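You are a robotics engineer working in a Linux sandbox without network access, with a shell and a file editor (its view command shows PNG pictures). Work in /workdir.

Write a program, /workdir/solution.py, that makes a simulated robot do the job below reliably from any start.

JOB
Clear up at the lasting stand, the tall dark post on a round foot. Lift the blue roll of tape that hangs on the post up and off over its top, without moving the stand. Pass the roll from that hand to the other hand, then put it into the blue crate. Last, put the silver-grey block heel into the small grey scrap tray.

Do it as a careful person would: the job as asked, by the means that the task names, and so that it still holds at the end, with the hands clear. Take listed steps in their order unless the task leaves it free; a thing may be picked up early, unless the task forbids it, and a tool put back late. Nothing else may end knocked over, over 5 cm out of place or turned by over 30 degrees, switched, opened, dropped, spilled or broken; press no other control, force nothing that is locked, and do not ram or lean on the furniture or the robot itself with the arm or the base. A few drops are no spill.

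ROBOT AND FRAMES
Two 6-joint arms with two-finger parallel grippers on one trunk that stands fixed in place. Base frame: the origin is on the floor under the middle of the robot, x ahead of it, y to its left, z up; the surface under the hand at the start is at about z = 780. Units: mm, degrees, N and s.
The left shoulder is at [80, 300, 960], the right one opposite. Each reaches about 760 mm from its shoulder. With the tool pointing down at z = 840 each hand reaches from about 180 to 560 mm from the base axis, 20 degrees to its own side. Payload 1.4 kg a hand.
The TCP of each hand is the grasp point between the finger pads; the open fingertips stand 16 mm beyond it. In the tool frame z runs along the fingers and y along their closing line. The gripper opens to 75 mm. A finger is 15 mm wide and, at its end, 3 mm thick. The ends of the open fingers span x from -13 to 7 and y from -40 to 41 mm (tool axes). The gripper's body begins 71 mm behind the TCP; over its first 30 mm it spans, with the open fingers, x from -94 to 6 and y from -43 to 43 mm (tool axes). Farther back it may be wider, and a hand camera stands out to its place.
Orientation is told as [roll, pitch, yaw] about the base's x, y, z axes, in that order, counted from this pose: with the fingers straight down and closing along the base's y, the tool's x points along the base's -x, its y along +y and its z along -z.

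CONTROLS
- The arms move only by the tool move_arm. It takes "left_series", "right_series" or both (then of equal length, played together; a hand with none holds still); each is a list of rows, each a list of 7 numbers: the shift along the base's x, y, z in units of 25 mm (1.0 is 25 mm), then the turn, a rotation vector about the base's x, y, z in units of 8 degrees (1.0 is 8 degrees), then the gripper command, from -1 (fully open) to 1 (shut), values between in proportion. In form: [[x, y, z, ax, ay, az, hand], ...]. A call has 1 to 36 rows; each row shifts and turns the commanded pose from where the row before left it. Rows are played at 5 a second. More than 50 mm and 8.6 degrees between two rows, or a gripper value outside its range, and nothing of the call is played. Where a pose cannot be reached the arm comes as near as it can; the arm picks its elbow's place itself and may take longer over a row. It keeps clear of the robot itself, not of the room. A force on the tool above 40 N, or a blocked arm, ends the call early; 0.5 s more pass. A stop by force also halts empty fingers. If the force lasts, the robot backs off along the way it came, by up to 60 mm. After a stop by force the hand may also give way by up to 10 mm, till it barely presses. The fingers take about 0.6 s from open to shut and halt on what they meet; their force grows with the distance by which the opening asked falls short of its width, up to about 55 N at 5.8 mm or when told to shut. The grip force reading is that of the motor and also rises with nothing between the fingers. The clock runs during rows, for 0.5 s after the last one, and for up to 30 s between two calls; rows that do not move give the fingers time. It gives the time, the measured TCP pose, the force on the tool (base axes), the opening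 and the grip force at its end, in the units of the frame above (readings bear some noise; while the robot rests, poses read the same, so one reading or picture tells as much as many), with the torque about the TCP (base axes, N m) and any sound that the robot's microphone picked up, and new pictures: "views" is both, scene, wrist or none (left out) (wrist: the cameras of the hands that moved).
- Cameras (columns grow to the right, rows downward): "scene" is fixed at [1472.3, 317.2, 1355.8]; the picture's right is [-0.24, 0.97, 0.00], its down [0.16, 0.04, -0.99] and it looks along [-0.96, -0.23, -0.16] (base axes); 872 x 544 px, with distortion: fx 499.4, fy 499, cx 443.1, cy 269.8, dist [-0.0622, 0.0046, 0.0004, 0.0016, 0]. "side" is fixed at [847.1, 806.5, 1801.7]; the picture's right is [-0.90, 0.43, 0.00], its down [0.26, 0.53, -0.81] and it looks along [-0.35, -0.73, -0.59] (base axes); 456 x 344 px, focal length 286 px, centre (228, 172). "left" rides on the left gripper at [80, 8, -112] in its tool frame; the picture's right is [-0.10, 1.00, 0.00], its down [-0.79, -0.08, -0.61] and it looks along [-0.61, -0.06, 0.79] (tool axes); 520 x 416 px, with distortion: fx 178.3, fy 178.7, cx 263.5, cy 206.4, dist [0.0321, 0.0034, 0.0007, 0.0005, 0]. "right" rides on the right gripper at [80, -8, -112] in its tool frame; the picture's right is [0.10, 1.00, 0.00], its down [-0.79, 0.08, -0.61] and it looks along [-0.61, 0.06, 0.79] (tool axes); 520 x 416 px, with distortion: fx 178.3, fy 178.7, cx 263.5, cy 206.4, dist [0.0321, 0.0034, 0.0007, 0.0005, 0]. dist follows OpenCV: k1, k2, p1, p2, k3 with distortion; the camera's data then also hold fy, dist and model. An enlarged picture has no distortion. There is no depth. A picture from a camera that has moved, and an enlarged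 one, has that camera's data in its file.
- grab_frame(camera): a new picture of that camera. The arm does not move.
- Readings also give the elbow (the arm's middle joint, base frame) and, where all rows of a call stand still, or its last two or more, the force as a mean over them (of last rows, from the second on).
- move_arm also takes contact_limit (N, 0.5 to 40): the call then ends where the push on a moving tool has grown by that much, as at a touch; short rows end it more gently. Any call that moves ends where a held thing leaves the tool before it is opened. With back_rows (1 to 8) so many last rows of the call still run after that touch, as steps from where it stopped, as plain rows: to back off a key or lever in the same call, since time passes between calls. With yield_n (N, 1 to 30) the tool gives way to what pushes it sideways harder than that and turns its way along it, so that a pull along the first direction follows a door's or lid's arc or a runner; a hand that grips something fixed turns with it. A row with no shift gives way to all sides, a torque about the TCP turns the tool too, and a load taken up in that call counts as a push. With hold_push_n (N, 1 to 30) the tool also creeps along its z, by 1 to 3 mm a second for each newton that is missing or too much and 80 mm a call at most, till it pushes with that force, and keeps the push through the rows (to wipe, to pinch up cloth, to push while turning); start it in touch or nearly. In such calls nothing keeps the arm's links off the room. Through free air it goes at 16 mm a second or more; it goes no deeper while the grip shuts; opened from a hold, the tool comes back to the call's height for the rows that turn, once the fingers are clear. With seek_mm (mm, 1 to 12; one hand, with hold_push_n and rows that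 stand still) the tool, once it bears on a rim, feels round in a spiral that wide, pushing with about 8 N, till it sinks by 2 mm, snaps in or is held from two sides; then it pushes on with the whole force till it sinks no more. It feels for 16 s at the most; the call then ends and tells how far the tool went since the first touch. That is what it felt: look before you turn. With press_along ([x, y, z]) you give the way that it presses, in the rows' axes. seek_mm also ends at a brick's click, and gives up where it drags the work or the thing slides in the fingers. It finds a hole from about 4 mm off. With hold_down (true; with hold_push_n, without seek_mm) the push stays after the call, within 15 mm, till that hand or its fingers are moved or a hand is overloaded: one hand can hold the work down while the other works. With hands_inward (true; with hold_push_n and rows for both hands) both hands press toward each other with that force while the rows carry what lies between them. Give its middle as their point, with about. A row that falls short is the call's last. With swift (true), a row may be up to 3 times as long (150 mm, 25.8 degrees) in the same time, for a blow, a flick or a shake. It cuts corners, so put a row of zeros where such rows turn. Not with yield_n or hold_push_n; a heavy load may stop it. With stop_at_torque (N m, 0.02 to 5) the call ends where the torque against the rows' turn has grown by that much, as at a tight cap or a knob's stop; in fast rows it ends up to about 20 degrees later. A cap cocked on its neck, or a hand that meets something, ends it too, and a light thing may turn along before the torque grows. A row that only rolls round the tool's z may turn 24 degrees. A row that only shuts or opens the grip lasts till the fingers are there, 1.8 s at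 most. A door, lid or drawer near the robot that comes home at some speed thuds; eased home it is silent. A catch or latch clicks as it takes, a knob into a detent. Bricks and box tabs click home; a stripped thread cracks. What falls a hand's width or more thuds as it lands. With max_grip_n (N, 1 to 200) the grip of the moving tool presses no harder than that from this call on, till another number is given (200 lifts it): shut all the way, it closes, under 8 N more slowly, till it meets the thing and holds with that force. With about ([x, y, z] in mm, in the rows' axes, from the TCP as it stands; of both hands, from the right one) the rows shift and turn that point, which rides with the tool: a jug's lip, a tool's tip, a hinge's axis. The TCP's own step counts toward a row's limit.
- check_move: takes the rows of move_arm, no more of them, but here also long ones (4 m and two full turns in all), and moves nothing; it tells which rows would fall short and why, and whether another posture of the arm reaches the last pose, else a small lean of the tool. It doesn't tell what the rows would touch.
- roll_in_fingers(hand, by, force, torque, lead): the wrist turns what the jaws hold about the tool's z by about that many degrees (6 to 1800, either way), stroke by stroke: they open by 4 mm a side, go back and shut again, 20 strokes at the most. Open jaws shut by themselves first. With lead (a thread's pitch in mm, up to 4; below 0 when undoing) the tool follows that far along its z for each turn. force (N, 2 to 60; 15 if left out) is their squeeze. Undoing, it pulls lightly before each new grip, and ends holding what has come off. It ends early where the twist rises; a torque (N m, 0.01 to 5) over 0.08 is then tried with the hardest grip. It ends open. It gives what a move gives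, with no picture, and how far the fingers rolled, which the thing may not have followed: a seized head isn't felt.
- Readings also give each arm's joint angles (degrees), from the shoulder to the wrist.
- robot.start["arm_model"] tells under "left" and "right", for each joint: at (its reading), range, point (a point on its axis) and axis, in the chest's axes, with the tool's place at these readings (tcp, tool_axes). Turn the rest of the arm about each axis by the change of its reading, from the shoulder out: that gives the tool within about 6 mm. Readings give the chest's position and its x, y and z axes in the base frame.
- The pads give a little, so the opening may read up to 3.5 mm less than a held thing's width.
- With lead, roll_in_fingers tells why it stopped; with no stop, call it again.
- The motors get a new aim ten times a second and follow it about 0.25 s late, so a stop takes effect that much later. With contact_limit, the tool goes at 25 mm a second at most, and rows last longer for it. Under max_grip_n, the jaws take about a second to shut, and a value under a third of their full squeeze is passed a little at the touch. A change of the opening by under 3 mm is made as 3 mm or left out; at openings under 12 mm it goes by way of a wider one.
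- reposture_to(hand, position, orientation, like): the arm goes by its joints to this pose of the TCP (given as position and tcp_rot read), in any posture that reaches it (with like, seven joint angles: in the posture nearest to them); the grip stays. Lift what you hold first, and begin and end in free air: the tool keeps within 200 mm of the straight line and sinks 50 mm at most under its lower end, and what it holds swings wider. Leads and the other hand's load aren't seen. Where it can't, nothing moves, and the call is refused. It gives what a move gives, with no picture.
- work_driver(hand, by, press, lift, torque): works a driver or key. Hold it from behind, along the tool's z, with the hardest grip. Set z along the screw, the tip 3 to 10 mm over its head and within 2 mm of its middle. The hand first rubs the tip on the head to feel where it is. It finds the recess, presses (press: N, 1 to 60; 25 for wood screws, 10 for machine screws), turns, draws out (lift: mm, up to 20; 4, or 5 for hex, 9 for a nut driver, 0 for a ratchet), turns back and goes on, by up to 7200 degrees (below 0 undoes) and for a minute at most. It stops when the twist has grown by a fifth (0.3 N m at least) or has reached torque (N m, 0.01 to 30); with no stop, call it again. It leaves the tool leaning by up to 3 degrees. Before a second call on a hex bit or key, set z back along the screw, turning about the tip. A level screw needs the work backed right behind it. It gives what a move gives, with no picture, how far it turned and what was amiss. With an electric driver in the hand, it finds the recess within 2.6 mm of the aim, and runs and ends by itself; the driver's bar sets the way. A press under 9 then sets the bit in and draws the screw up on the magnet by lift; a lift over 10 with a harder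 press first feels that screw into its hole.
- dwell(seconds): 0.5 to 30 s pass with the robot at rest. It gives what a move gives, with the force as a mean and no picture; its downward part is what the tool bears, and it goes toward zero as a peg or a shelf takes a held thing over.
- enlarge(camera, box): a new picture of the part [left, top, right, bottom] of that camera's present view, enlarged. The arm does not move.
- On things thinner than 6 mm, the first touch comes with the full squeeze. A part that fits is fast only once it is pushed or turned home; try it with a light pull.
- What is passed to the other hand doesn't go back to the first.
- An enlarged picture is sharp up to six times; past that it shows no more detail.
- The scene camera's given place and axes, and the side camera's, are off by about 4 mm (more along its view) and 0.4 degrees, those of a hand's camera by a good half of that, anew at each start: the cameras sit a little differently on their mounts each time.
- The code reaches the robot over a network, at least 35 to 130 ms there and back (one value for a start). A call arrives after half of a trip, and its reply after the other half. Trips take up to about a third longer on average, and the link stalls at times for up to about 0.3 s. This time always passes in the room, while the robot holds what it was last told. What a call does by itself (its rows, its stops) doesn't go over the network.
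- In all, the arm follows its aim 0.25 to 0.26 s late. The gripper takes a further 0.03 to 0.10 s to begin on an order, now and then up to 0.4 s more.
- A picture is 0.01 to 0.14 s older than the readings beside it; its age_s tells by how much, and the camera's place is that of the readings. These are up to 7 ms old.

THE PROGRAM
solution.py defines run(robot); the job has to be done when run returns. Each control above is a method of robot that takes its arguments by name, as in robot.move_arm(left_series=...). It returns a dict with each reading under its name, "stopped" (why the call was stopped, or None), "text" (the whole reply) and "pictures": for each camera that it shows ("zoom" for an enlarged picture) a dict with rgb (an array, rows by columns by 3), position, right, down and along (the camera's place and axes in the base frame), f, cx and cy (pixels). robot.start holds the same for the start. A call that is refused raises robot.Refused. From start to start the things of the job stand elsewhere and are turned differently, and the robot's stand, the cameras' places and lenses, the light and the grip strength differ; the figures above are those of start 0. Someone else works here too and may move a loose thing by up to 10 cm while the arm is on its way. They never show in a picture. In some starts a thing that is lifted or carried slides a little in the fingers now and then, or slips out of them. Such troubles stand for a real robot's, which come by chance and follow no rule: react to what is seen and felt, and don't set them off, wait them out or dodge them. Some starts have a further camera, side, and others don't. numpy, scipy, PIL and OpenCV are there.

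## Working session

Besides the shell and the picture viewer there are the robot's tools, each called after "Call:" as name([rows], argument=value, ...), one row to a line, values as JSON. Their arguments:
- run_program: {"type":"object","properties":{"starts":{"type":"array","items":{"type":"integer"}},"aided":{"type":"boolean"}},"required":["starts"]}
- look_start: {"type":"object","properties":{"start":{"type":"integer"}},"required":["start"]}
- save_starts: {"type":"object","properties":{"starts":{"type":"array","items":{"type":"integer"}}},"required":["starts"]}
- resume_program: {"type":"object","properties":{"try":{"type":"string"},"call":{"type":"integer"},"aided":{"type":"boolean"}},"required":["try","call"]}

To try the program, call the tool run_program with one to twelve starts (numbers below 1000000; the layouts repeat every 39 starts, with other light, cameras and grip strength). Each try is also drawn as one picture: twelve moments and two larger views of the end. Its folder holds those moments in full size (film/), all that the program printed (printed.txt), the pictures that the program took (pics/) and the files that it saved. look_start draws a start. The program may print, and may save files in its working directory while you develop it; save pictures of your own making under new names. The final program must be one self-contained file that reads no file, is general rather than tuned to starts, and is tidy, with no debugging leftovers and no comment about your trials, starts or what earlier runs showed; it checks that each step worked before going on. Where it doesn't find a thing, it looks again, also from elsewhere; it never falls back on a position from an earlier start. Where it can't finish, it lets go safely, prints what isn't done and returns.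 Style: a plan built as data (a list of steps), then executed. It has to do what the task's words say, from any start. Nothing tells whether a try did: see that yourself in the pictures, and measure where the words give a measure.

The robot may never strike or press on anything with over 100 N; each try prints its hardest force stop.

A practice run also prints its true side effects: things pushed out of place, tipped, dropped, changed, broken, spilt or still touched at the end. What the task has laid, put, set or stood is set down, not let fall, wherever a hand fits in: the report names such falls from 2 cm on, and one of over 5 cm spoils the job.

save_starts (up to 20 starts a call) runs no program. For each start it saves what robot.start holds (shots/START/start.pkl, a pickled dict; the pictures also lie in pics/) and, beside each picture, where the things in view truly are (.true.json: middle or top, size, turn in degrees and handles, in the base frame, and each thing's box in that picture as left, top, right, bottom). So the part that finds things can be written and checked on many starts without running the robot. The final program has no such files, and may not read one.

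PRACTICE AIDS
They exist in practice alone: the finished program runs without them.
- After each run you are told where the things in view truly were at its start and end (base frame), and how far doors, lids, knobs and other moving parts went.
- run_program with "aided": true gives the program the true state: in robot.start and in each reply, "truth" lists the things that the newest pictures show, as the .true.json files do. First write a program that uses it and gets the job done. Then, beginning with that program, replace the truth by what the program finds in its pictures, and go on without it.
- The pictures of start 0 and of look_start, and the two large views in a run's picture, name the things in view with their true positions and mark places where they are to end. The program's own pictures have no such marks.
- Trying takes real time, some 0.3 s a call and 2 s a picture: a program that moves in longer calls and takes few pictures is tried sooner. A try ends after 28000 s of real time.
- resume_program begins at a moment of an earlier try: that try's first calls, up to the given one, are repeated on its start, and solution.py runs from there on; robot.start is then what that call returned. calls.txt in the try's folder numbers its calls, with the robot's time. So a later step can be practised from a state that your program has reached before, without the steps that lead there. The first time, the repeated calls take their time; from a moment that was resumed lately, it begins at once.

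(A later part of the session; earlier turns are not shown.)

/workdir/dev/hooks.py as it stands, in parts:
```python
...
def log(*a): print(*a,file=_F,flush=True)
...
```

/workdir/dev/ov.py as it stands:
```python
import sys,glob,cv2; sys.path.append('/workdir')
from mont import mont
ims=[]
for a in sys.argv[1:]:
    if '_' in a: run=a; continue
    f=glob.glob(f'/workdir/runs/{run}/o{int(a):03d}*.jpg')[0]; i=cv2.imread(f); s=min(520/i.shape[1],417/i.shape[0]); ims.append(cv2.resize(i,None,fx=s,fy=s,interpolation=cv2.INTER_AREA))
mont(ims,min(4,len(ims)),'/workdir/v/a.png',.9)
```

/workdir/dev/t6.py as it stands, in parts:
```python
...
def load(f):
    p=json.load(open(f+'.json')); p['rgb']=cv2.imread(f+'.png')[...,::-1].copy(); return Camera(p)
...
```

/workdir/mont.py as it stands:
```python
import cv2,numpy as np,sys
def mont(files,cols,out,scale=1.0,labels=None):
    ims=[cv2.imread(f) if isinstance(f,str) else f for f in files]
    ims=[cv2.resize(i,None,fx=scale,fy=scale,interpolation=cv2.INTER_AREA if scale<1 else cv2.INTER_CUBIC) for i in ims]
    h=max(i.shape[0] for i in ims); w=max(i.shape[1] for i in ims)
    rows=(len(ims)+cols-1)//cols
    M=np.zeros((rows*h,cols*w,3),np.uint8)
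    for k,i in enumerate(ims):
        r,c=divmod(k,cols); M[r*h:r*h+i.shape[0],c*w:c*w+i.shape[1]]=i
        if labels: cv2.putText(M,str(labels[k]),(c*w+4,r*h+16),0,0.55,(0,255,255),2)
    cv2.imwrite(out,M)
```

```bash
cd /workdir/dev; cat p4_things.py
```

```text
# ---------------------------------------------------------------- the job's things

BENCH_HEIGHT = 780.0

Grips = namedtuple("Grips", "poses opening widths")  # tool poses in a thing's frame; the least and most width


def on_bench(point):
    return np.array([*point[:2], BENCH_HEIGHT])


def best_of(fits):
    return max(fits, key=lambda fit: fit.score)


def upward(T):
    """The z axis of a pose, reversed if it points down."""
    return T[:3, 2] * (1 if T[2, 2] >= 0 else -1)


def levelled(T):
    return pose(place(T), tilt_to(upward(T)).T @ T[:3, :3])


class Thing:
    """A thing of the job and its pose as last seen.

    A fit counts from the score `good` on, or from `fair` on where the thing is expected;
    `size` is the radius that an enlarged picture of it should cover.
    """

    name, shape, good, fair, size = "", None, 0.5, 0.5, None
    spread, reach = (15, 15, 10, 1.5, 1.5, 15), 6

    def __init__(self):
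        self.T, self.astray = None, False  # astray: it is no longer there

    @property
    def known(self):
        return self.T is not None and not self.astray

    @property
    def frame(self):
        """The frame that its grips are given in."""
        return self.T

    def rests(self):
        """The rotations that it may be set down with, the best first."""
        return [levelled(self.T)[:3, :3]]

    def can_be(self, T):
        return True

    def fit(self, view, T):
        return view.fit(self.shape, T, self.spread, self.reach)

    def starts(self, view, T):
        """Where to begin fits of a thing that is near this pose."""
        return [levelled(T)] + [view.upright_guesses(self.shape, place(T) + dz * Z, 40, 1)[0] for dz in (-8, 0, 8)]

    def refine(self, view, T):
        """The best fit near this pose."""
        return best_of(self.fit(view, start) for start in self.starts(view, T))

    def candidates(self, view, bench):
        """Fits anywhere over the bench, the best first."""
        kept = []
        for fit in sorted((self.fit(view, T) for T in self.guesses(view, bench)), key=lambda fit: -fit.score):
            if self.can_be(fit.T) and all(norm(place(fit.T) - place(other.T)) > 30 for other in kept):
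                kept.append(fit)
        return kept


class Post(Thing):
    """The stand; its x axis points to the wing screw, on which the roll's high side rests."""

    name, shape, good, size = "stand", POST, 0.38, 95.0
    spread, reach = (6, 6, 8, 2, 2, 0.1), 4
    HEIGHT, FOOT_RADIUS, FOOT_HEIGHT = 500.0, 165.0, 11.0

    @staticmethod
    def under(roll):
        """Where the post's top must be for the roll to hang like this."""
        return pose(place(roll), rot(bearing(-upward(roll)) * Z)) @ pose([-4, 0, 45])

    def starts(self, view, T):
        return [shifted(T, dz * Z) for dz in (0, -8, 8)]

    def threads(self, roll):
        x, y, z = place(roll.T) - place(self.T)
        return np.hypot(x, y) < ROLL_HOLE and -150 < z < PIN_HEIGHT + ROLL_WIDTH

    def solids(self):
        T = self.T
        return [tube(T, 17, -self.HEIGHT, 0), tube(T, 25, -CAP_HEIGHT, 0), tube(T, 5, 0, PIN_HEIGHT),
                box(T @ pose([33, 0, -45]), [18, 8, 15]),
                tube(T, self.FOOT_RADIUS, -self.HEIGHT, self.FOOT_HEIGHT - self.HEIGHT)]


class Roll(Thing):
    name, shape, good, fair, size = "roll", ROLL, 0.62, 0.58, 95.0
    spread, reach = (30, 30, 30, 25, 25, 25), 4
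    WALL = (ROLL_RADIUS + ROLL_HOLE) / 2
    balls = np.column_stack([WALL * heading(np.arange(0, 360, 30)), np.full(12, 16.0)])

    @staticmethod
    def hangs(T, within=10):
        """Whether it is tilted as it is when it rests on the post's wing screw."""
        return abs(norm(rotvec(tilt_to(upward(T)))) - 41) < within

    def can_be(self, T):
        """At first it hangs on the post; later it can also lie on something, or be near where it was."""
        height = T[2, 3] - BENCH_HEIGHT
        hanging = abs(height - Post.HEIGHT + 45) < 90 and self.hangs(T, 20)
        return hanging or self.T is not None and (-50 < height < 80 or norm(place(T) - place(self.T)) < 80)

    def onto_blue(self, view, T):
        return view.fit(TAPE, T, self.spread, 12).T

    def starts(self, view, T):
        """Its outline hardly tells to which side it leans, so both are tried."""
        ray = unit(place(T) - view.eye)
        face = T[:3, 2] * -np.sign(T[:3, 2] @ ray)
        long, mirror = unit(np.cross(ray, face)), 2 * np.degrees(np.arcsin(ray @ face))
        return [T] + [self.onto_blue(view, pose(place(T), rot(tilt * long) @ T[:3, :3]))
                      for tilt in (0, 12, -12, 25, mirror, mirror - 12)]

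    def guesses(self, view, bench):
        return [self.onto_blue(view, T) for T in view.roll_guesses() if norm((place(T) - bench)[:2]) < 700 and self.can_be(T)]

    def solids(self):
        return [tube(self.T, ROLL_RADIUS, -ROLL_WIDTH / 2, ROLL_WIDTH / 2, ROLL_HOLE)]

    @staticmethod
    def by_faces():
        """From outside, a finger on either face."""
        angle, side = grid(np.arange(0, 360, 10), [1, -1])
        out = heading(angle)
        return Grips(pose((ROLL_RADIUS - 2) * out, axes(-out, side[:, None] * Z)), 60.0, (18.0, 29.0))

    @classmethod
    def by_wall(cls, pitches, sides=(1, -1)):
        """From either face, the upper first, a finger in the hole and one outside."""
        angle, side, face, pitch = grid(np.arange(0, 360, 15), sides, [1, -1], pitches)
        out, up = heading(angle), face[:, None] * Z
        square = pose(cls.WALL * out + (ROLL_WIDTH / 2 - 3) * up, axes(-up, side[:, None] * out))
        return Grips(square @ pose(5 * X, rot(-pitch[:, None] * Y)), 45.0, (12.0, 26.0))

    def grips(self):
        return [self.by_wall([20, 30, 40]), self.by_faces()]


class Heel(Thing):
    name, shape, good, size = "heel", HEEL, 0.6, 70.0
    spread = (15, 15, 10, 4, 4, 15)
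    balls = np.array([(x, y, 13, 15) for x in (-15, 12) for y in (-15, 15)] + [(0, 0, -5, 21)], float)
    TOPPLED = Rotation.from_euler("zyz", np.column_stack(
        grid(range(0, 360, 60), [22, 45, 70, 90, 180], range(0, 360, 15))), degrees=True).as_matrix()

    @staticmethod
    def stands(T):
        return T[2, 2] > 0.98

    @property
    def frame(self):
        """Upright, and turned with its flat side or, if it lies on a side, with its axis."""
        x, _, z = self.T[:3, :3].T
        return pose(place(self.T), rot(bearing(x if abs(z[2]) > 0.8 else z) * Z))

    def rests(self):
        turn = self.T[:3, :3]
        return [tilt_to(turn[:, 2]).T @ turn] + ([] if self.stands(self.T) else [turn])

    def fit(self, view, T):
        return view.fit(HEEL, T, self.spread if self.stands(T) else (15, 15, 15, 25, 25, 25), self.reach)

    def refine(self, view, T):
        """Toppled, it can lie any way; the best fits are shaken to get them out of false matches."""
        if self.stands(T):
            return super().refine(view, T)
        fits, starts = [], [T] + view.turned_guesses(HEEL, self.TOPPLED, place(T), 40, 16)
        for shakes in np.random.default_rng(0).normal(0, [3, 3, 3, 15, 15, 15], (5, 16, 6)):
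            fits = sorted(fits + [self.fit(view, start) for start in starts], key=lambda fit: -fit.score)[:4]
            starts = [moved(fit.T, shake) for fit, shake in zip(cycle(fits), shakes)]
        return fits[0]

    def guesses(self, view, bench):
        """It stands on the bench or the stand's foot; once astray, it may have toppled near where it was."""
        level = bench + (HEEL_SIZE[2] / 2 + 7) * Z
        guesses = view.upright_guesses(HEEL, level, 450, 6)
        for x, y in zip(*grid([-120, 0, 120], [-120, 0, 120])) if self.astray else ():
            guesses += view.turned_guesses(HEEL, self.TOPPLED, place(self.T) * [1, 1, 0] + [x, y, level[2]], 64, 4)
        return guesses

    def solids(self):
        return [tube(self.T, 33, -HEEL_SIZE[2] / 2, HEEL_SIZE[2] / 2)]

    def grips(self):
        """From above, and deep, since it tapers and would drop out of the fingertips if it slid."""
        pitches = [10, 20, 30, 40, 48] + ([] if self.stands(self.T) else [-30, -40, -48])
        angle, pitch = grid([-10, 0, 10, 80, 90, 100, 170, 180, 190, 260, 270, 280], pitches)
        return [Grips(pose(7 * Z, axes(-Z, heading(angle)) @ rot(-pitch[:, None] * Y)), OPEN, (28.0, 66.0))]


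class Container(Thing):
    """An open box. Its origin is the middle of its rim; `area` is how far off the middle a thing may be put."""

    outside, wall, bottom, area = (0, 0, 0), 0.0, 0.0, (0, 0)

    def stand_on_bench(self):
        self.T = levelled(pose(on_bench(place(self.T)) + self.outside[2] * Z, self.T[:3, :3]))

    def solids(self):
        return walls(self.T, *self.outside, self.wall)

    def spots(self):
        x, y = grid(*(np.linspace(-half, half, 3 + 2 * int(half / 30)) for half in self.area))
        return apply(self.T, np.column_stack([x, y, np.full(len(x), self.bottom - self.outside[2])]))

    def holds(self, thing):
        x, y, z = apply(inv(self.T), [place(thing.T)])[0]
        return abs(x) < self.outside[0] / 2 - 15 and abs(y) < self.outside[1] / 2 - 15 and z < 75 - self.outside[2]


class Crate(Container):
    name, shape, good, fair = "crate", CRATE, 0.48, 0.45
    spread, reach = (30, 30, 20, 4, 4, 8), 20
    outside, wall, bottom, area = CRATE_SIZE, 12.0, 4.0, (118, 58)

    def starts(self, view, T):
        return [T]

    def guesses(self, view, bench):
        return view.upright_guesses(CRATE, bench + CRATE_SIZE[2] * Z, 600, 8)


class Tray(Container):
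    name, shape, good, fair, size = "tray", TRAY, 0.6, 0.52, 115.0
    outside, wall, bottom, area = TRAY_SIZE, 3.0, 4.0, (14, 4)

    def guesses(self, view, bench):
        return [T for dz in (-8, 8) for T in view.upright_guesses(TRAY, bench + (TRAY_SIZE[2] + dz) * Z, 450, 4)]
```

```bash
cd /workdir/runs; ls; grep -n -E "^#(7[6-9]|8[0-9]|9[0-9]) " 015_start29/log.txt | cut -c1-190 | head -30; cat 015_start29/printed.txt | head
```

```text
003_start0
003_start10
003_start24
003_start34
004_start1
005_start0
006_start0
006_start25
006_start35
007_start0
008_start25
008_start35
009_start0
010_start1
010_start14
010_start35
011_start2
011_start3
011_start4
011_start5
011_start6
011_start7
011_start8
011_start9
012_start11
012_start12
012_start13
012_start15
012_start16
012_start17
012_start18
012_start19
012_start20
012_start28
013_start16
013_start20
013_start28
013_start9
014_start21
014_start22
014_start23
014_start26
015_start27
015_start29
015_start30
015_start31
82:#76 t147 l slide<set_down<put_into 5 [555.1 292.2 839.9] lag [-21.4   1.4 -17.1   0.8   5.7  -1.4] F [ 2.4 -0.9  3.2] w 19.0
83:#77 t149 l slide<set_down<put_into 4 [555.4 292.6 829.1] lag [-31.    2.2 -22.1   1.4   8.1  -1.8] F [ 4.5 -0.3  3.6] w 19.0
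84:#78 t150 l lower_till_borne<set_down<put_into 1 [555.2 292.8 824.1] lag [-30.7   2.  -21.2   1.3   8.   -1.7] F [-0.6  1.   3.2] w 19.0
85:#79 t151 l lower_till_borne<set_down<put_into 1 [555.5 292.9 820.3] lag [-30.8   1.9 -21.5   1.3   7.7  -1.6] F [3.8 0.6 3.3] w 19.0
86:#80 t152 l lower_till_borne<set_down<put_into 1 [555.3 292.7 816.1] lag [-30.4   2.  -21.4   1.3   7.6  -1.8] F [3.9 0.2 2. ] w 19.0
87:#81 t153 l lower_till_borne<set_down<put_into 1 [555.6 292.8 813.4] lag [-30.6   1.9 -22.7   1.3   7.7  -1.7] F [3.3 0.6 5.4] w 19.0
88:#82 t154 l lower_till_borne<set_down<put_into 1 [555.5 292.6 813.5] lag [-30.6   2.1 -26.8   1.3   7.7  -1.7] F [1.7 0.2 6. ] w 19.0
89:#83 t154 l lower_till_borne<set_down<put_into 1 [555.7 292.7 813.6] lag [-30.8   2.  -30.9   1.2   7.7  -1.7] F [ 1.1 -0.5  7.6] w 19.0
90:#84 t155 l lower_till_borne<set_down<put_into 1 [555.7 292.5 813.6] lag [-30.8   2.2 -23.9   1.1   7.8  -1.6] F [ 3.  -0.2  3.4] w 19.0
91:#85 t157 l set_opening<let_go<set_down 0 [555.7 292.8 812.9] lag [-30.8   1.9 -23.2   1.2   7.9  -1.7] F [ 4.6 -1.2  4. ] w 40.0
92:#86 t159 l slide<let_go<set_down 3 [557.1 293.6 812.9] lag [-1.4 -0.7  0.2  0.1  0.4 -0.3] F [-1.2  0.3 -1.4] w 40.0
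94:#87 t160 l regroup<carry_out<run 0 [557.1 293.6 812.9] lag [-1.4 -0.7  0.2  0.1  0.4 -0.3] F [-1.2  0.9  0. ] w 40.0
95:#88 t161 r regroup<carry_out<run 0 [ 321.7 -298.8 1013.9] lag [-2.2 -1.1  1.7 -0.1  0.  -0.7] F [ 1.2  0.2 -1.3] w 55.4
96:#89 t167 l travel<travel<look_at 25 [520.7 239.6 967.8] lag [ 0.5  1.2 -0.2  0.   0.   0.6] F [-3.   0.9 -0.7] w 40.0
99:#92 t173 l travel<travel<fold 19 [ 323.3  301.5 1017. ] lag [-3.9 -1.4 -1.1 -0.1  0.6 -0.2] F [ 2.3 -0.6  1.4] w 40.0
102:#95 t180 r travel<travel<look_at 18 [397.4 -92.6 989.8] lag [ 1.3  3.   1.5  0.2 -0.2  0.2] F [-3.2 -0.6 -1.9] w 55.4
107:#99 t185 r travel<travel<look_at 14 [ 420.9 -232.1  964.4] lag [-2.6 -2.1  1.3 -0.3  0.2 -0.6] F [3.9 2.1 1. ] w 55.4
put the roll into the crate: the left arm is held back
put the heel into the tray: the heel has left the right hand
put the heel into the tray: the heel has slid in the fingers
Done: the roll is in the crate and the heel in the tray.
```

```bash
cd /workdir/dev; cat p3_vis.py
```

```text
# ---------------------------------------------------------------- the things' shapes

class Shape:
    """A surface through copies of a convex outline, listed counter-clockwise and from its underside up.

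    Each level is (x scale, y scale, x shift, z). `creases` are the levels that show as lines,
    `rim` is the level where its well-lit top begins, `blue` tells which edges to match it to,
    and `share` is the part of its lines that has to show for a full score.
    """

    def __init__(self, outline, levels, spacing, creases=(), rim=None, blue=False, share=0.75):
        levels = np.array(levels, float)
        flat = np.asarray(outline) * levels[:, None, :2] + levels[:, None, 2:3] * [1, 0]
        self.grid = V = np.concatenate([flat, np.broadcast_to(levels[:, None, 3:], flat.shape[:2] + (1,))], -1)
        W = np.roll(V, -1, 1)
        self.corners = np.stack([V[:-1], W[:-1], W[1:], V[1:]], 2)
        self.middles = self.corners.mean(2)
        self.normals = unit(np.cross(W[1:] - V[:-1], V[1:] - W[:-1]))
        self.creases = np.isin(np.arange(len(V)), creases)[:, None]
        self.dimming = np.zeros((len(V), 1))  # 1 where a crease leads off the top, -1 where onto it
        if rim is not None:
            self.dimming[rim:rim + 2, 0] = -1, 1
        self.spacing, self.rim, self.blue, self.share = spacing, rim, blue, share

    def dots(self, starts, ends):
        """Evenly spaced points on line pieces, with the index of each one's piece."""
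        run = np.concatenate([[0], np.cumsum(norm(ends - starts))])
        at = np.arange(self.spacing / 2, run[-1], self.spacing)
        k = np.searchsorted(run, at) - 1
        return starts[k] + unit(ends - starts)[k] * (at - run[k])[:, None], k

    def lines(self, eye):
        """Points on the lines seen from the eye, the ways along and across them, and their dimming."""
        V, W = self.grid, np.roll(self.grid, -1, 1)
        front = ((eye - self.middles) * self.normals).sum(-1) > 0
        below, above = np.pad(front, ((1, 0), (0, 0))), np.pad(front, ((0, 1), (0, 0)))
        level = (below != above) | (self.creases & below)
        upright = front != np.roll(front, 1, 1)
        padded = np.pad(self.middles, ((1, 1), (0, 0), (0, 0)))
        faces = np.concatenate([np.where(below[..., None], padded[:-1], padded[1:])[level],
                                np.where(front[..., None], self.middles, np.roll(self.middles, 1, 1))[upright]])
        starts, ends = np.concatenate([V[level], V[:-1][upright]]), np.concatenate([W[level], V[1:][upright]])
        dimming = np.concatenate([(self.dimming * (below & above))[level], np.zeros(upright.sum())])
        points, k = self.dots(starts, ends)
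        along = unit(ends - starts)[k]
        off = unit(np.cross(along, points - eye))
        off *= np.sign(((points - faces[k]) * off).sum(1))[:, None]
        seen = self.depth(eye, points, front) > norm(points - eye) - 6
        if self.blue:  # blue before blue makes no border
            seen &= np.isinf(self.depth(eye, points + 0.5 * off, front))
        return points[seen], along[seen], off[seen], dimming[k][seen]

    def depth(self, eye, points, front):
        """How far from the eye the rays through these points first meet one of the front faces."""
        corners, normals = self.corners[front] - eye, self.normals[front]
        rays = unit(points - eye)
        sides = np.cross(np.roll(corners, -1, 1), corners)
        within = (rays @ sides.reshape(-1, 3).T).reshape(len(rays), len(corners), 4).min(-1) >= 0
        reach = (corners[:, 0] * normals).sum(-1) / np.minimum(rays @ normals.T, -1e-9)
        return np.where(within, reach, np.inf).min(1, initial=np.inf)


def circle(sides=60):
    return heading(np.arange(sides) * 360 / sides)[:, :2]


def rounded_box(length, width, corner):
    return np.concatenate([(np.array([length, width]) / 2 - corner) * np.sign(heading(a + 45.0)[:2])
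                           + corner * heading(a + np.linspace(0, 90, 5))[:, :2] for a in range(0, 360, 90)])


def turned(profile):
    return [(r, r, 0, z) for r, z in profile]


ROLL_RADIUS, ROLL_CORE, ROLL_HOLE, ROLL_WIDTH = 56.0, 41.0, 38.0, 25.0  # the tape is wound on a card core
CAP_HEIGHT, PIN_HEIGHT = 30.0, 34.0
CRATE_SIZE, TRAY_SIZE, HEEL_SIZE = (400.0, 300.0, 170.0), (140.0, 100.0, 40.0), (56.0, 60.0, 50.0)
HEEL_SIDE = np.array([(28, 24), (25.5, 27.5), (17, 29.3), (7, 30), (-2, 29.3), (-10, 27.4), (-16.5, 24.3),
                      (-22, 19.8), (-25.5, 14.3), (-27.6, 7.5), (-28.3, 0)])

# The origins: the middle of the roll and of the heel, the top of the post's cap, the middle of a container's rim.
TAPE_PROFILE = [(41, -12.5), (56, -12.5), (56, 12.5), (41, 12.5)]
TAPE = Shape(circle(), turned(TAPE_PROFILE), 2.0, blue=True)
ROLL = Shape(circle(), turned([(38, -12.5), *TAPE_PROFILE, (38, 12.5)]), 2.0, creases=[1, 2, 3, 4])
POST = Shape(circle(), turned([(16.15, -170), (16.15, -30), (19.8, -30), (22.4, -22), (24.7, -12), (24.9, -1),
                               (23.9, 0), (4.5, 0), (4.5, 31.7), (3, 33.7), (0, 33.7)]), 2.0, creases=[2])
CRATE = Shape(rounded_box(400, 300, 6), [(0.99, 0.99, 0, -170), (0.99, 0.99, 0, -158), (0.965, 0.955, 0, -158),
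                                         (0.98, 0.975, 0, -14), (1, 1, 0, -14), (1, 1, 0, 0), (0, 0, 0, 0)],
              6.0, rim=5, blue=True)
TRAY = Shape(rounded_box(140, 100, 11), [(0.96, 0.945, 0, -39), (1, 1, 0, 0), (0.973, 0.962, 0, 0), (0, 0, 0, 0)],
             3.0, creases=[1, 2], rim=1)
HEEL = Shape(np.concatenate([HEEL_SIDE, HEEL_SIDE[-2::-1] * [1, -1]]),
             [(0, 0, 0.7, -25), (0.6, 0.6, 0.7, -25), (0.61, 0.61, 0.7, -20), (0.7, 0.7, 0.2, 4), (1, 1, -3, 25),
              (0, 0, -3, 25)], 2.0, creases=[1, 2, 4], rim=4)


# ---------------------------------------------------------------- finding shapes in pictures

Fit = namedtuple("Fit", "T score info")


def sample(image, pixels):
    u, v = np.moveaxis(pixels.astype(np.float32), -1, 0)
    return cv2.remap(image, u.copy(), v.copy(), cv2.INTER_LINEAR, borderMode=cv2.BORDER_REPLICATE)


def blue_mask(rgb):
    red, green, blue = np.moveaxis(cv2.GaussianBlur(rgb.astype(np.float32), (0, 0), 1.0), -1, 0)
    mask = (blue - red > 0.25 * (blue + red + 12)) & (blue - green > 0.1 * (blue + green + 12))
    return cv2.morphologyEx(mask.astype(np.uint8), cv2.MORPH_OPEN, np.ones((2, 2), np.uint8))


def blue_edges(rgb, mask):
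    """Points on the border of what is blue, to a fraction of a pixel, and their outward normals."""
    contours = [c[:, 0] for c in cv2.findContours(mask, cv2.RETR_LIST, cv2.CHAIN_APPROX_NONE)[0] if len(c) > 20]
    points = np.concatenate(contours + [[[0, 0]]])
    soft = cv2.GaussianBlur(mask.astype(np.float32), (0, 0), 2)
    normals = -unit(np.stack([cv2.Sobel(soft, -1, *d)[points[:, 1], points[:, 0]] for d in ((1, 0), (0, 1))], -1))
    colours = sample(rgb.astype(np.float32), points[:, None] + np.arange(-3, 4.1, 0.25)[:, None] * normals[:, None])
    inner, outer = colours[:, :4].mean(1, keepdims=True), colours[:, -4:].mean(1, keepdims=True)
    share = ((colours - outer) * (inner - outer)).sum(-1) / (((inner - outer) ** 2).sum(-1) + 1)
    points = points + (np.clip(share, 0, 1).sum(1) / 4 - 3.125)[:, None] * normals
    return np.column_stack([points, normals, np.zeros(len(points))])


def all_edges(rgb):
    """Points where the colour changes, to a fraction of a pixel, each once for either way of its normal."""
    soft = np.sqrt(cv2.GaussianBlur(rgb.astype(np.float32), (0, 0), 1.1) + 4)
    gx, gy = (cv2.Sobel(soft, -1, *d) / 8 for d in ((1, 0), (0, 1)))
    xx, yy, xy = (gx * gx).mean(-1), (gy * gy).mean(-1), (gx * gy).mean(-1)
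    strength = np.sqrt(xx + yy)
    v, u = np.nonzero(strength > max(0.05, 2.5 * np.median(strength)))
    normals = heading(np.degrees(np.arctan2(2 * xy[v, u], xx[v, u] - yy[v, u])) / 2)[:, :2]
    points = np.column_stack([u, v]).astype(float)
    before, at, after = (map_coordinates(strength, (points + s * normals)[:, ::-1].T, order=1, mode="nearest")
                         for s in (-1, 0, 1))
    peak = (at > before) & (at >= after)
    points = (points + normals * (0.5 * (after - before) / (2 * at - before - after + 1e-9))[:, None])[peak]
    dimming = -np.sign(gx[v, u].sum(1) * normals[:, 0] + gy[v, u].sum(1) * normals[:, 1])
    edges = np.column_stack([points, normals[peak], dimming[peak]])
    return np.concatenate([edges, edges * [1, 1, -1, -1, -1]])


class View(Camera):
    """A picture in which shapes can be searched and fitted."""

    def __init__(self, picture):
        super().__init__(picture)
        self.blue, self.known_edges = blue_mask(self.rgb), {}

    def edges(self, shape):
        """Rows of pixel (2), normal (2) and dimming along the normal, with a store for their search trees."""
        if shape.blue not in self.known_edges:
            edges = blue_edges(self.rgb, self.blue) if shape.blue else all_edges(self.rgb)
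            never_empty = np.concatenate([edges[self.shows(edges[:, :2])], [[-1e3, -1e3, 1, 0, 0]]])
            self.known_edges[shape.blue] = never_empty, {}
        return self.known_edges[shape.blue]

    def match(self, shape, T, reach):
        """The shape's lines at this pose, and how far each of their points is from a like edge, in pixels."""
        lines = shape.lines(apply(inv(T), [self.eye])[0])
        cells = self.project(apply(T, lines[0])) // (shape.spacing * self.f / norm(place(T) - self.eye))
        apart = np.unique(cells @ [1, 1e5], return_index=True)[1]  # lines that fall together count once
        local, along, off, dimming = (values[apart] for values in lines)
        points = apply(T, local)
        pixels = self.project(points)
        normals = unit(self.project(apply(T, local + 0.2 * along)) - pixels)[:, ::-1] * [1, -1]
        flip = ((self.project(apply(T, local + 0.2 * off)) - pixels) * normals).sum(1) < 0
        normals[flip] *= -1
        edges, trees = self.edges(shape)
        lever = 6 if reach < 3 else 20 if reach < 10 else 60
        if lever not in trees:
            trees[lever] = cKDTree(edges * [1, 1, lever, lever, lever / 2])
        nearest = edges[trees[lever].query(np.column_stack([pixels, lever * normals, lever / 2 * dimming]))[1]]
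        offset = nearest[:, :2] - pixels
        across = (offset * normals).sum(1)
        unlike = ((nearest[:, 2:4] * normals).sum(1) < (0.9 if reach < 3 else 0.7)) | (nearest[:, 4] * dimming < 0)
        distance = np.where(unlike, 1e3, np.maximum(np.abs(across), norm(offset) - 1.5))
        seen = self.shows(pixels)
        if shape.blue and reach <= 1:  # a line with blue on both sides can't be judged
            seen &= ~sample(self.blue, pixels[:, None] + np.array([[-2], [2], [5]]) * normals[:, None]).all(1)
        return points[seen], normals[seen], across[seen], distance[seen], len(points)

    def fit(self, shape, T, spread, reach, frame=np.eye(3)):
        """Pull a pose onto the edges. It is trusted within `spread` (mm and degrees, per axis of `frame`), and
        its lines may be `reach` mm off. The score is the share of its lines that end up on edges."""
        scaled = np.kron(np.eye(2), frame) / spread
        start, prior = T, scaled @ scaled.T
        pixels = reach * self.f / norm(place(T) - self.eye)
        info = np.zeros((6, 6))
        for scale in np.concatenate([np.geomspace(max(pixels, 1.5), 1.5, 10), [1, 1, 1]]):
            points, normals, across, distance, _ = self.match(shape, T, scale)
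            swings = np.radians(np.cross(np.eye(3)[:, None], points - place(T)))
            nudges = np.concatenate([np.broadcast_to(np.eye(3)[:, None], swings.shape), swings])
            J = ((self.project(points + 0.05 * nudges) - self.project(points)) * normals).sum(-1).T / 0.05
            weight = 1 / (1 + (distance / scale) ** 2) ** 2 * 60 / (len(points) + 1) / scale
            info = J.T @ (J * weight[:, None])
            T = moved(T, np.linalg.solve(info + prior, J.T @ (weight * across) - prior @ gap(start, T)))
        *_, distance, count = self.match(shape, T, 1)
        return Fit(T, np.exp(-(distance / 1.6) ** 2).sum() / max(len(distance), shape.share * count, 1), info)

    def best_shifts(self, shape, templates, middle, radius, count):
        """Slide templates over the edges as cast on the level of `middle`; yields the best ones' indices and shifts.

        A template is a set of points on that level, counted from `middle`, and the slope of its line at each.
        """
        cell, bins = shape.spacing, 16
        half, pad = int(radius / cell), int(max(np.abs(dots).max() for dots, _ in templates) / cell) + 2
        points, normals, _ = np.split(self.edges(shape)[0], [2, 4], 1)
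        flat = self.on_level(points, middle[2])
        slope = bearing(self.on_level(points + normals[:, ::-1] * [-1, 1], middle[2]) - flat)
        cells = np.rint((flat - middle)[:, :2] / cell).astype(int) + half + pad
        size = 2 * (half + pad) + 1
        inside = ((cells >= 0) & (cells < size)).all(1)
        maps = np.ones((bins, size, size), np.uint8)
        for nudge in (-0.5, 0.5):
            maps[(np.rint(slope[inside] * bins / 180 + nudge).astype(int) % bins, *cells[inside].T)] = 0
        maps = np.exp(-np.minimum([cv2.distanceTransform(m, cv2.DIST_L2, 3) for m in maps], 9) ** 2 / 4)
        maps -= 0.7 * maps.mean(0)
        scores = np.zeros((len(templates), 2 * half + 1, 2 * half + 1), np.float32)
        for score, (dots, slopes) in zip(scores, templates):
            for (i, j, _), b in zip(np.rint(dots / cell).astype(int) + pad, np.rint(slopes * bins / 180).astype(int)):
                score += maps[b % bins, i:i + 2 * half + 1, j:j + 2 * half + 1]
            score /= np.sqrt(len(dots))
        for _ in range(count):
            k, i, j = np.unravel_index(scores.argmax(), scores.shape)
            yield k, cell * np.array([i - half, j - half, 0])
            scores[max(k - 3, 0):k + 4, max(i - 6, 0):i + 7, max(j - 6, 0):j + 7] = -np.inf

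    def upright_guesses(self, shape, middle, radius, count):
        """Likely poses of an upright shape within `radius` of `middle`, at its height; it is told by its rim."""
        rim = shape.grid[shape.rim]
        lift, ahead = rim[0, 2] * Z, np.roll(rim, -1, 0)
        dots, piece = shape.dots(rim - lift, ahead - lift)
        yaws = np.arange(0, 360 if shape is HEEL else 180, np.degrees(2 * shape.spacing / norm(dots).max()))
        templates = [(dots[::2] @ rot(yaw * Z).T, bearing(ahead - rim)[piece[::2]] + yaw) for yaw in yaws]
        return [pose(middle + shift, rot(yaws[k] * Z))
                for k, shift in self.best_shifts(shape, templates, middle + lift, radius, count)]

    def turned_guesses(self, shape, turns, middle, radius, count):
        """Likely poses of a shape that has one of these rotations; the radius has to be small."""
        if not self.shows(self.project(middle), -40) or self.eye[2] < middle[2] + 40:
            return []
        templates = []
        for turn in turns:
            local, along, *_ = shape.lines((self.eye - middle) @ turn)
            dots, ahead = (self.on_level(self.project(middle + p[::2] @ turn.T), middle[2])
                           for p in (local, local + along))
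            templates.append((np.clip(dots - middle, -120, 120), bearing(ahead - dots)))
        return [pose(middle + shift, turns[k]) for k, shift in self.best_shifts(shape, templates, middle, radius, count)]

    def roll_guesses(self):
        """The poses of the roll that could make a patch of blue, or a hole in one."""
        contours, family = cv2.findContours(self.blue, cv2.RETR_CCOMP, cv2.CHAIN_APPROX_SIMPLE)
        tilts, leans = grid([-70, -45, -25, -8, 8, 25, 45, 70], [-10, 10])
        for k, contour in enumerate(contours):
            if cv2.contourArea(contour) < 40:
                continue
            rays = self.rays(cv2.convexHull(contour)[:, 0])
            a, b = np.unravel_index((rays @ rays.T).argmin(), (len(rays),) * 2)
            toward, long = unit(rays[a] + rays[b]), unit(rays[a] - rays[b])
            short = np.cross(toward, long)
            is_hole = family[0, k, 3] >= 0
            distance = 2 * (ROLL_CORE if is_hole else ROLL_RADIUS + 1) / norm(rays[a] - rays[b])
            middle = self.eye + distance * unit(toward + short * ((rays @ short).max() + (rays @ short).min()) / 2)
            normals = rot(leans[:, None] * toward) @ rot(tilts[:, None] * long) @ short
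            behind = normals * np.sign(normals @ toward)[:, None] * is_hole * ROLL_WIDTH / 2
            yield from pose(middle + behind, axes(normals, long))
```

```bash
cd /workdir/runs; sed -n 74,83p 015_start29/log.txt | cut -c1-200; cd ../dev; cat > t30.py <<'E'
import pickle,sys,numpy as np
np.set_printoptions(precision=1,suppress=True,linewidth=200)
P,J=pickle.load(open('/workdir/runs/%s/log.pkl'%sys.argv[1],'rb'))
for s,qa,q,F,c in J:
    if sys.argv[2] in c: print(s[0],c[:30],qa,q,qa-q)
E
python3 t30.py 015_start29 set_down | head -14; cat p2_kin.py
```

```text
#67 t126 r slide<let_go<hand_over 3 [477.1 -87.6 992.9] lag [-2.4 -1.6  4.8  0.2 -0.9  0.2] F [ 3.4  2.  -1.9] w 55.4
#68 t126 l hand_over<carry_out<run 0 [ 557.9   73.6 1010.3] lag [ 1.2  0.7 -2.2  0.1  0.4 -0.2] F [-1.2 -0.1  0.6] w 19.0
#70 t136 r travel<travel<fold 38 [ 321.5 -298.3 1013.2] lag [-2.  -1.7  2.4 -0.1 -0.1 -0.8] F [ 2.   0.3 -1.3] w 55.4
  see#71 left check_hold<set_down<put_into ROLL 0.82 [ 566.3   27.9 1002. ] n [0.01, 0.02, 1.0] d [-0.7 -0.   0.  -0.3 -0.7  0. ]
#72 t143 l travel<travel<set_down 23 [552.3 293.2 870.6] lag [-3.9 -0.6 -3.5  0.4  0.7  0.1] F [ 2.4 -0.4  0.7] w 19.0
  see#73 left check_hold<set_down<put_into ROLL 0.82 [588.2 263.5 862.7] n [-0.02, 0.0, 1.0] d [ 0.2 -0.2  0.8  0.2 -0.3  1.9]
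  see#74 scene sight<spot<check_place CRATE 0.77 [581.4 261.4 940.4] n [0.01, 0.0, 1.0] d [ -3.3  -0.7 -10.5  -0.5   0.7   2.3]
#75 t145 l slide<set_down<put_into 5 [553.5 292.4 855.8] lag [-11.9   0.2 -11.3   0.7   3.3  -1.1] F [ 2.4 -0.5  2.2] w 19.0
#76 t147 l slide<set_down<put_into 5 [555.1 292.2 839.9] lag [-21.4   1.4 -17.1   0.8   5.7  -1.4] F [ 2.4 -0.9  3.2] w 19.0
#77 t149 l slide<set_down<put_into 4 [555.4 292.6 829.1] lag [-31.    2.2 -22.1   1.4   8.1  -1.8] F [ 4.5 -0.3  3.6] w 19.0
l travel<travel<set_down [ 10.2  34.3  96.6  25.3 127.   47.7] [  9.9  34.1  96.2  25.  126.6  47.3] [0.3 0.2 0.5 0.3 0.5 0.3]
l slide<set_down<put_into [ 10.2  35.4 100.6  20.1 126.1  45.7] [ 10.   34.7  99.7  18.9 126.4  46.8] [ 0.2  0.7  0.9  1.1 -0.3 -1.1]
l slide<set_down<put_into [ 10.1  37.6 102.   18.3 125.4  44.3] [  9.9  36.6 100.9  15.4 126.1  45.7] [ 0.1  1.   1.2  2.9 -0.7 -1.3]
l slide<set_down<put_into [ 10.   39.1 102.9  18.1 125.   44. ] [  9.7  37.8 101.4  13.7 125.6  45.7] [ 0.3  1.3  1.5  4.4 -0.6 -1.6]
l lower_till_borne<set_down<put_ [ 10.   39.7 103.1  17.4 125.   44. ] [  9.7  38.4 101.7  12.9 125.6  45.6] [ 0.3  1.2  1.4  4.5 -0.7 -1.5]
l lower_till_borne<set_down<put_ [ 10.   40.2 103.3  16.7 125.   44. ] [  9.7  39.  101.6  12.6 125.5  45.5] [ 0.3  1.2  1.7  4.1 -0.5 -1.4]
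l lower_till_borne<set_down<put_ [ 10.   40.8 103.4  16.  125.   44. ] [  9.7  39.6 101.6  12.2 125.6  45.7] [ 0.3  1.2  1.8  3.8 -0.6 -1.7]
l lower_till_borne<set_down<put_ [ 10.   41.3 103.5  15.3 125.   44. ] [  9.7  39.9 101.9  11.5 125.6  45.6] [ 0.3  1.4  1.6  3.8 -0.6 -1.6]
l lower_till_borne<set_down<put_ [ 10.   41.9 103.6  14.6 125.   44. ] [  9.7  39.9 101.9  11.5 125.6  45.6] [ 0.3  2.   1.7  3.1 -0.6 -1.6]
l lower_till_borne<set_down<put_ [ 10.   42.5 103.7  14.  125.   44. ] [  9.7  39.9 101.8  11.5 125.7  45.5] [ 0.3  2.6  1.9  2.5 -0.7 -1.5]
l lower_till_borne<set_down<put_ [ 10.   41.5 103.5  15.2 125.   44. ] [  9.8  39.9 102.   11.3 125.7  45.4] [ 0.2  1.6  1.6  3.9 -0.8 -1.4]
l set_opening<let_go<set_down [ 10.   41.5 103.5  15.2 125.   44. ] [  9.8  40.  102.   11.1 125.7  45.6] [ 0.3  1.5  1.5  4.  -0.8 -1.5]
l slide<let_go<set_down [  9.8  40.  102.   11.1 125.7  45.6] [  9.6  40.1 102.   10.8 125.7  45.7] [ 0.1 -0.1  0.   0.4 -0.  -0.2]
r travel<travel<set_down [ 30.7  42.7  72.5  33.5  60.2 -41.2] [ 30.4  42.4  72.8  33.6  60.6 -40.9] [ 0.3  0.3 -0.3 -0.1 -0.4 -0.2]
# ---------------------------------------------------------------- the arms' shape

JOINTS = [0, 1, 3, 4, 5, 6]  # the places in a reading that belong to real joints
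OPEN = 75.0


def hand_balls(opening):
    """Balls (x, y, z, radius in the tool frame) that cover a gripper and its camera."""
    finger = [(-2, 1, 10, 7), (-5, 3, -2, 10), (-10, 6, -18, 15), (-14, 13, -42, 21),
              (-45, 14, -50, 23), (-78, 16, -60, 20), (-14, 16, -64, 21)]
    balls = [(x, s * (opening / 2 + y), z, r) for x, y, z, r in finger for s in (1, -1)]
    balls += [(x, y, -76, 22) for x in (-15, -72) for y in (-25, 25)]
    balls += [(-44, 0, -105, 33), (-44, 0, -135, 33), (-44, 0, -168, 36),
              (10, 0, -122, 14), (45, 0, -122, 14), (85, 0, -120, 26)]
    return np.array(balls, float)


class Chain:
    """The kinematics of one arm; joint vectors may be stacks."""

    def __init__(self, start, side):
        model = start["arm_model"][side]
        chest = pose(start["chest position"], np.array(start["chest axes"]).T)
        self.zero = np.array(model["at"])[JOINTS]
        self.low, self.high = np.array(model["range"])[JOINTS].T
        self.points = apply(chest, np.array(model["point"])[JOINTS])
        self.axes = unit(np.array(model["axis"])[JOINTS] @ chest[:3, :3].T)
        self.tool = chest @ pose(model["tcp"], Rotation.from_matrix(np.array(model["tool_axes"]).T).as_matrix())
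        self.base = self.points[0]
        self.bends = np.arange(0.0, 180.0, 5.0)
        points = self.state(np.outer(self.bends, [0, 0, 1, 0, 0, 0]))[1]
        reaches = norm(points[:, 3] - points[:, 1])
        self.reserves = np.maximum.accumulate(reaches) - reaches  # what each bend of the elbow leaves in hand

    def links(self, q):
        """How each link has moved from where it was at the model's readings."""
        T, out = np.eye(4), []
        for i, (point, axis) in enumerate(zip(self.points, self.axes)):
            R = rot((q[..., i, None] - self.zero[i]) * axis)
            T = T @ pose(point - R @ point, R)
            out.append(T)
        return np.stack(out, -3)

    def forward(self, q):
        return self.links(q)[..., -1, :, :] @ self.tool

    def state(self, q):
        """The tool's pose, and a point and the direction of each joint's axis."""
        L = self.links(q)
        points = np.einsum("...kij,kj->...ki", L[..., :3, :3], self.points) + place(L)
        return L[..., -1, :, :] @ self.tool, points, np.einsum("...kij,kj->...ki", L[..., :3, :3], self.axes)

    def inverse(self, T, seed=None, rounds=30):
        """Joints for these poses, and their slack (-inf: out of reach)."""
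        if seed is None:
            seed = np.zeros(T.shape[:-2] + (6,)) + [0, 10, 90, 20, 90, 0]
            seed[..., 0] = bearing(place(T) - 150 * T[..., :3, 2] - self.base) * self.axes[0, 2]
        q = np.broadcast_to(seed, T.shape[:-2] + (6,)).astype(float)
        weight = np.array([1, 1, 1, 3, 3, 3])
        for _ in range(rounds):
            tool, points, directions = self.state(q)
            error = gap(tool, T) * weight
            if np.abs(error).max() < 0.02:
                break
            swing = np.radians(np.cross(directions, place(tool)[..., None, :] - points))
            Jt = np.concatenate([swing, directions], -1) * weight
            step = np.linalg.solve(Jt @ np.swapaxes(Jt, -1, -2) + 0.02 * np.eye(6), Jt @ error[..., None])[..., 0]
            step *= np.minimum(1, 25 / (np.abs(step).max(-1, keepdims=True) + 1e-9))
            q = q + step
            q[..., :5] = np.clip(q[..., :5], self.low[:5], self.high[:5])
            q[..., 5] = (q[..., 5] + 180) % 360 - 180
        return q, np.where((norm(error) < 0.5) & (np.abs(q[..., 5]) < self.high[5]), self.slack(q), -np.inf)

    def slack(self, q):
        """About how many mm the tool can go before a joint is at its limit, folded or stretched."""
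        margin = np.array([0, 0, 12, 0, 10, 0])
        degrees = np.minimum(q - self.low - margin, self.high - margin - q).min(-1)
        return np.minimum(3 * degrees, np.interp(q[..., 2], self.bends, self.reserves))

    def balls(self, q, on_tool):
        """Centres and radii of balls that cover the arm and the given balls on its tool."""
        tool, points, directions = self.state(q)
        shoulder, elbow, wrist, motor = (points[..., k, :] for k in (1, 2, 3, 4))
        centres = [shoulder + (elbow - shoulder) * s for s in (0.5, 0.75, 1.0)]
        centres += [elbow + (wrist - elbow) * s for s in (0.2, 0.4, 0.6, 0.8, 1.0)]
        centres += [motor + 0.6 * (motor - apply(tool, [[-44, 0, -166]])[..., 0, :])]
        radii = [40, 42, 55, 55, 45, 42, 40, 44, 48]
        return (np.concatenate([np.stack(centres, -2), apply(tool, on_tool[:, :3])], -2),
                np.concatenate([radii, on_tool[:, 3]]))


# Obstacles are functions that give the distance of points from them.

def box(T, half):
    back = inv(T)

    def distance(points):
        d = np.abs(points @ back[:3, :3].T + place(back)) - half
        return norm(np.maximum(d, 0)) + np.minimum(d.max(-1), 0)
    return distance


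def tube(T, radius, bottom, top, hole=-np.inf):
    back = inv(T)

    def distance(points):
        p = points @ back[:3, :3].T + place(back)
        r, z = norm(p[..., :2]), p[..., 2]
        d = np.stack([np.maximum(r - radius, hole - r), np.maximum(z - top, bottom - z)], -1)
        return norm(np.maximum(d, 0)) + np.minimum(d.max(-1), 0)
    return distance


def walls(T, length, width, height, thickness):
    """The four walls of an open box whose pose is the middle of its rim."""
    t = thickness / 2
    sides = [((s * (length / 2 - t), 0), (t, width / 2)) for s in (1, -1)]
    sides += [((0, s * (width / 2 - t)), (length / 2, t)) for s in (1, -1)]
    return [box(T @ pose([*middle, -height / 2]), [*half, height / 2]) for middle, half in sides]


def cluster(centres, radii):
    def distance(points):
        squares = (points ** 2).sum(-1)[..., None] + (centres ** 2).sum(-1)[..., None, :]
        squares = squares - 2 * points @ np.swapaxes(centres, -1, -2)
        return (np.sqrt(np.abs(squares)) - radii).min(-1)
    return distance
```

```bash
cd /workdir/runs/015_start29; ls . film | head -60; grep -n "^ *7[0-9]\|^ *8[0-9]" calls.txt | cut -c1-150 | head -20
```

```text
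.:
calls.txt
film
film.png
log.pkl
log.txt
o005_CRATE.jpg
o006_ROLL.jpg
o007_ROLL.jpg
o008_POST.jpg
o010_CRATE.jpg
o011_CRATE.jpg
o013_CRATE.jpg
o014_CRATE.jpg
o017_CRATE.jpg
o018_CRATE.jpg
o020_ROLL.jpg
o022_ROLL.jpg
o025_ROLL.jpg
o029_ROLL.jpg
o034_ROLL.jpg
o035_ROLL_POST.jpg
o039_ROLL_POST.jpg
o042_ROLL_POST.jpg
o047_ROLL.jpg
o050_ROLL.jpg
o053_ROLL.jpg
o058_ROLL.jpg
o063_ROLL.jpg
o071_ROLL.jpg
o073_ROLL.jpg
o074_CRATE.jpg
o090_ROLL.jpg
o091_CRATE.jpg
o093_TRAY.jpg
o094_TRAY.jpg
o096_TRAY.jpg
o097_HEEL.jpg
o098_HEEL.jpg
o100_HEEL.jpg
o103_HEEL.jpg
o107_HEEL.jpg
o112_HEEL.jpg
o114_HEEL.jpg
o125_HEEL.jpg
o126_HEEL.jpg
o128_HEEL.jpg
o131_HEEL.jpg
o135_HEEL.jpg
o140_HEEL.jpg
o142_HEEL.jpg
o159_HEEL.jpg
o162_HEEL.jpg
o166_HEEL.jpg
o171_HEEL.jpg
o173_HEEL.jpg
o174_HEEL.jpg
o176_HEEL.jpg
o177_TRAY.jpg
o192_HEEL.jpg
70:70 136.1 s move_arm
71:71 136.1 s enlarge
72:72 142.6 s move_arm
73:73 142.7 s enlarge
74:74 142.8 s grab_frame
75:75 145.0 s move_arm
76:76 146.9 s move_arm
77:77 148.7 s move_arm
78:78 149.7 s move_arm
79:79 150.6 s move_arm
80:80 151.6 s move_arm
81:81 152.6 s move_arm
82:82 153.5 s move_arm
83:83 154.5 s move_arm
84:84 155.4 s move_arm
85:85 157.2 s move_arm
86:86 158.8 s move_arm
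87:87 159.7 s move_arm
88:88 160.7 s move_arm
89:89 167.3 s move_arm
```

```bash
cd /workdir/runs/015_start29; ls film pics 2>/dev/null | head -30; cd /workdir/dev; python3 ov.py 015_start29 73 74 90 91
```

```text
film:
00_0s.png
01_18s.png
02_34s.png
03_54s.png
04_78s.png
05_109s.png
06_135s.png
07_159s.png
08_180s.png
09_223s.png
10_276s.png
11_331s.png

pics:
000_left.json
000_left.png
000_right.json
000_right.png
000_scene.json
000_scene.png
000_side.json
000_side.png
006_scene.json
006_scene.png
007_scene.json
007_scene.png
008_zoom.json
008_zoom.png
009_zoom.json
```

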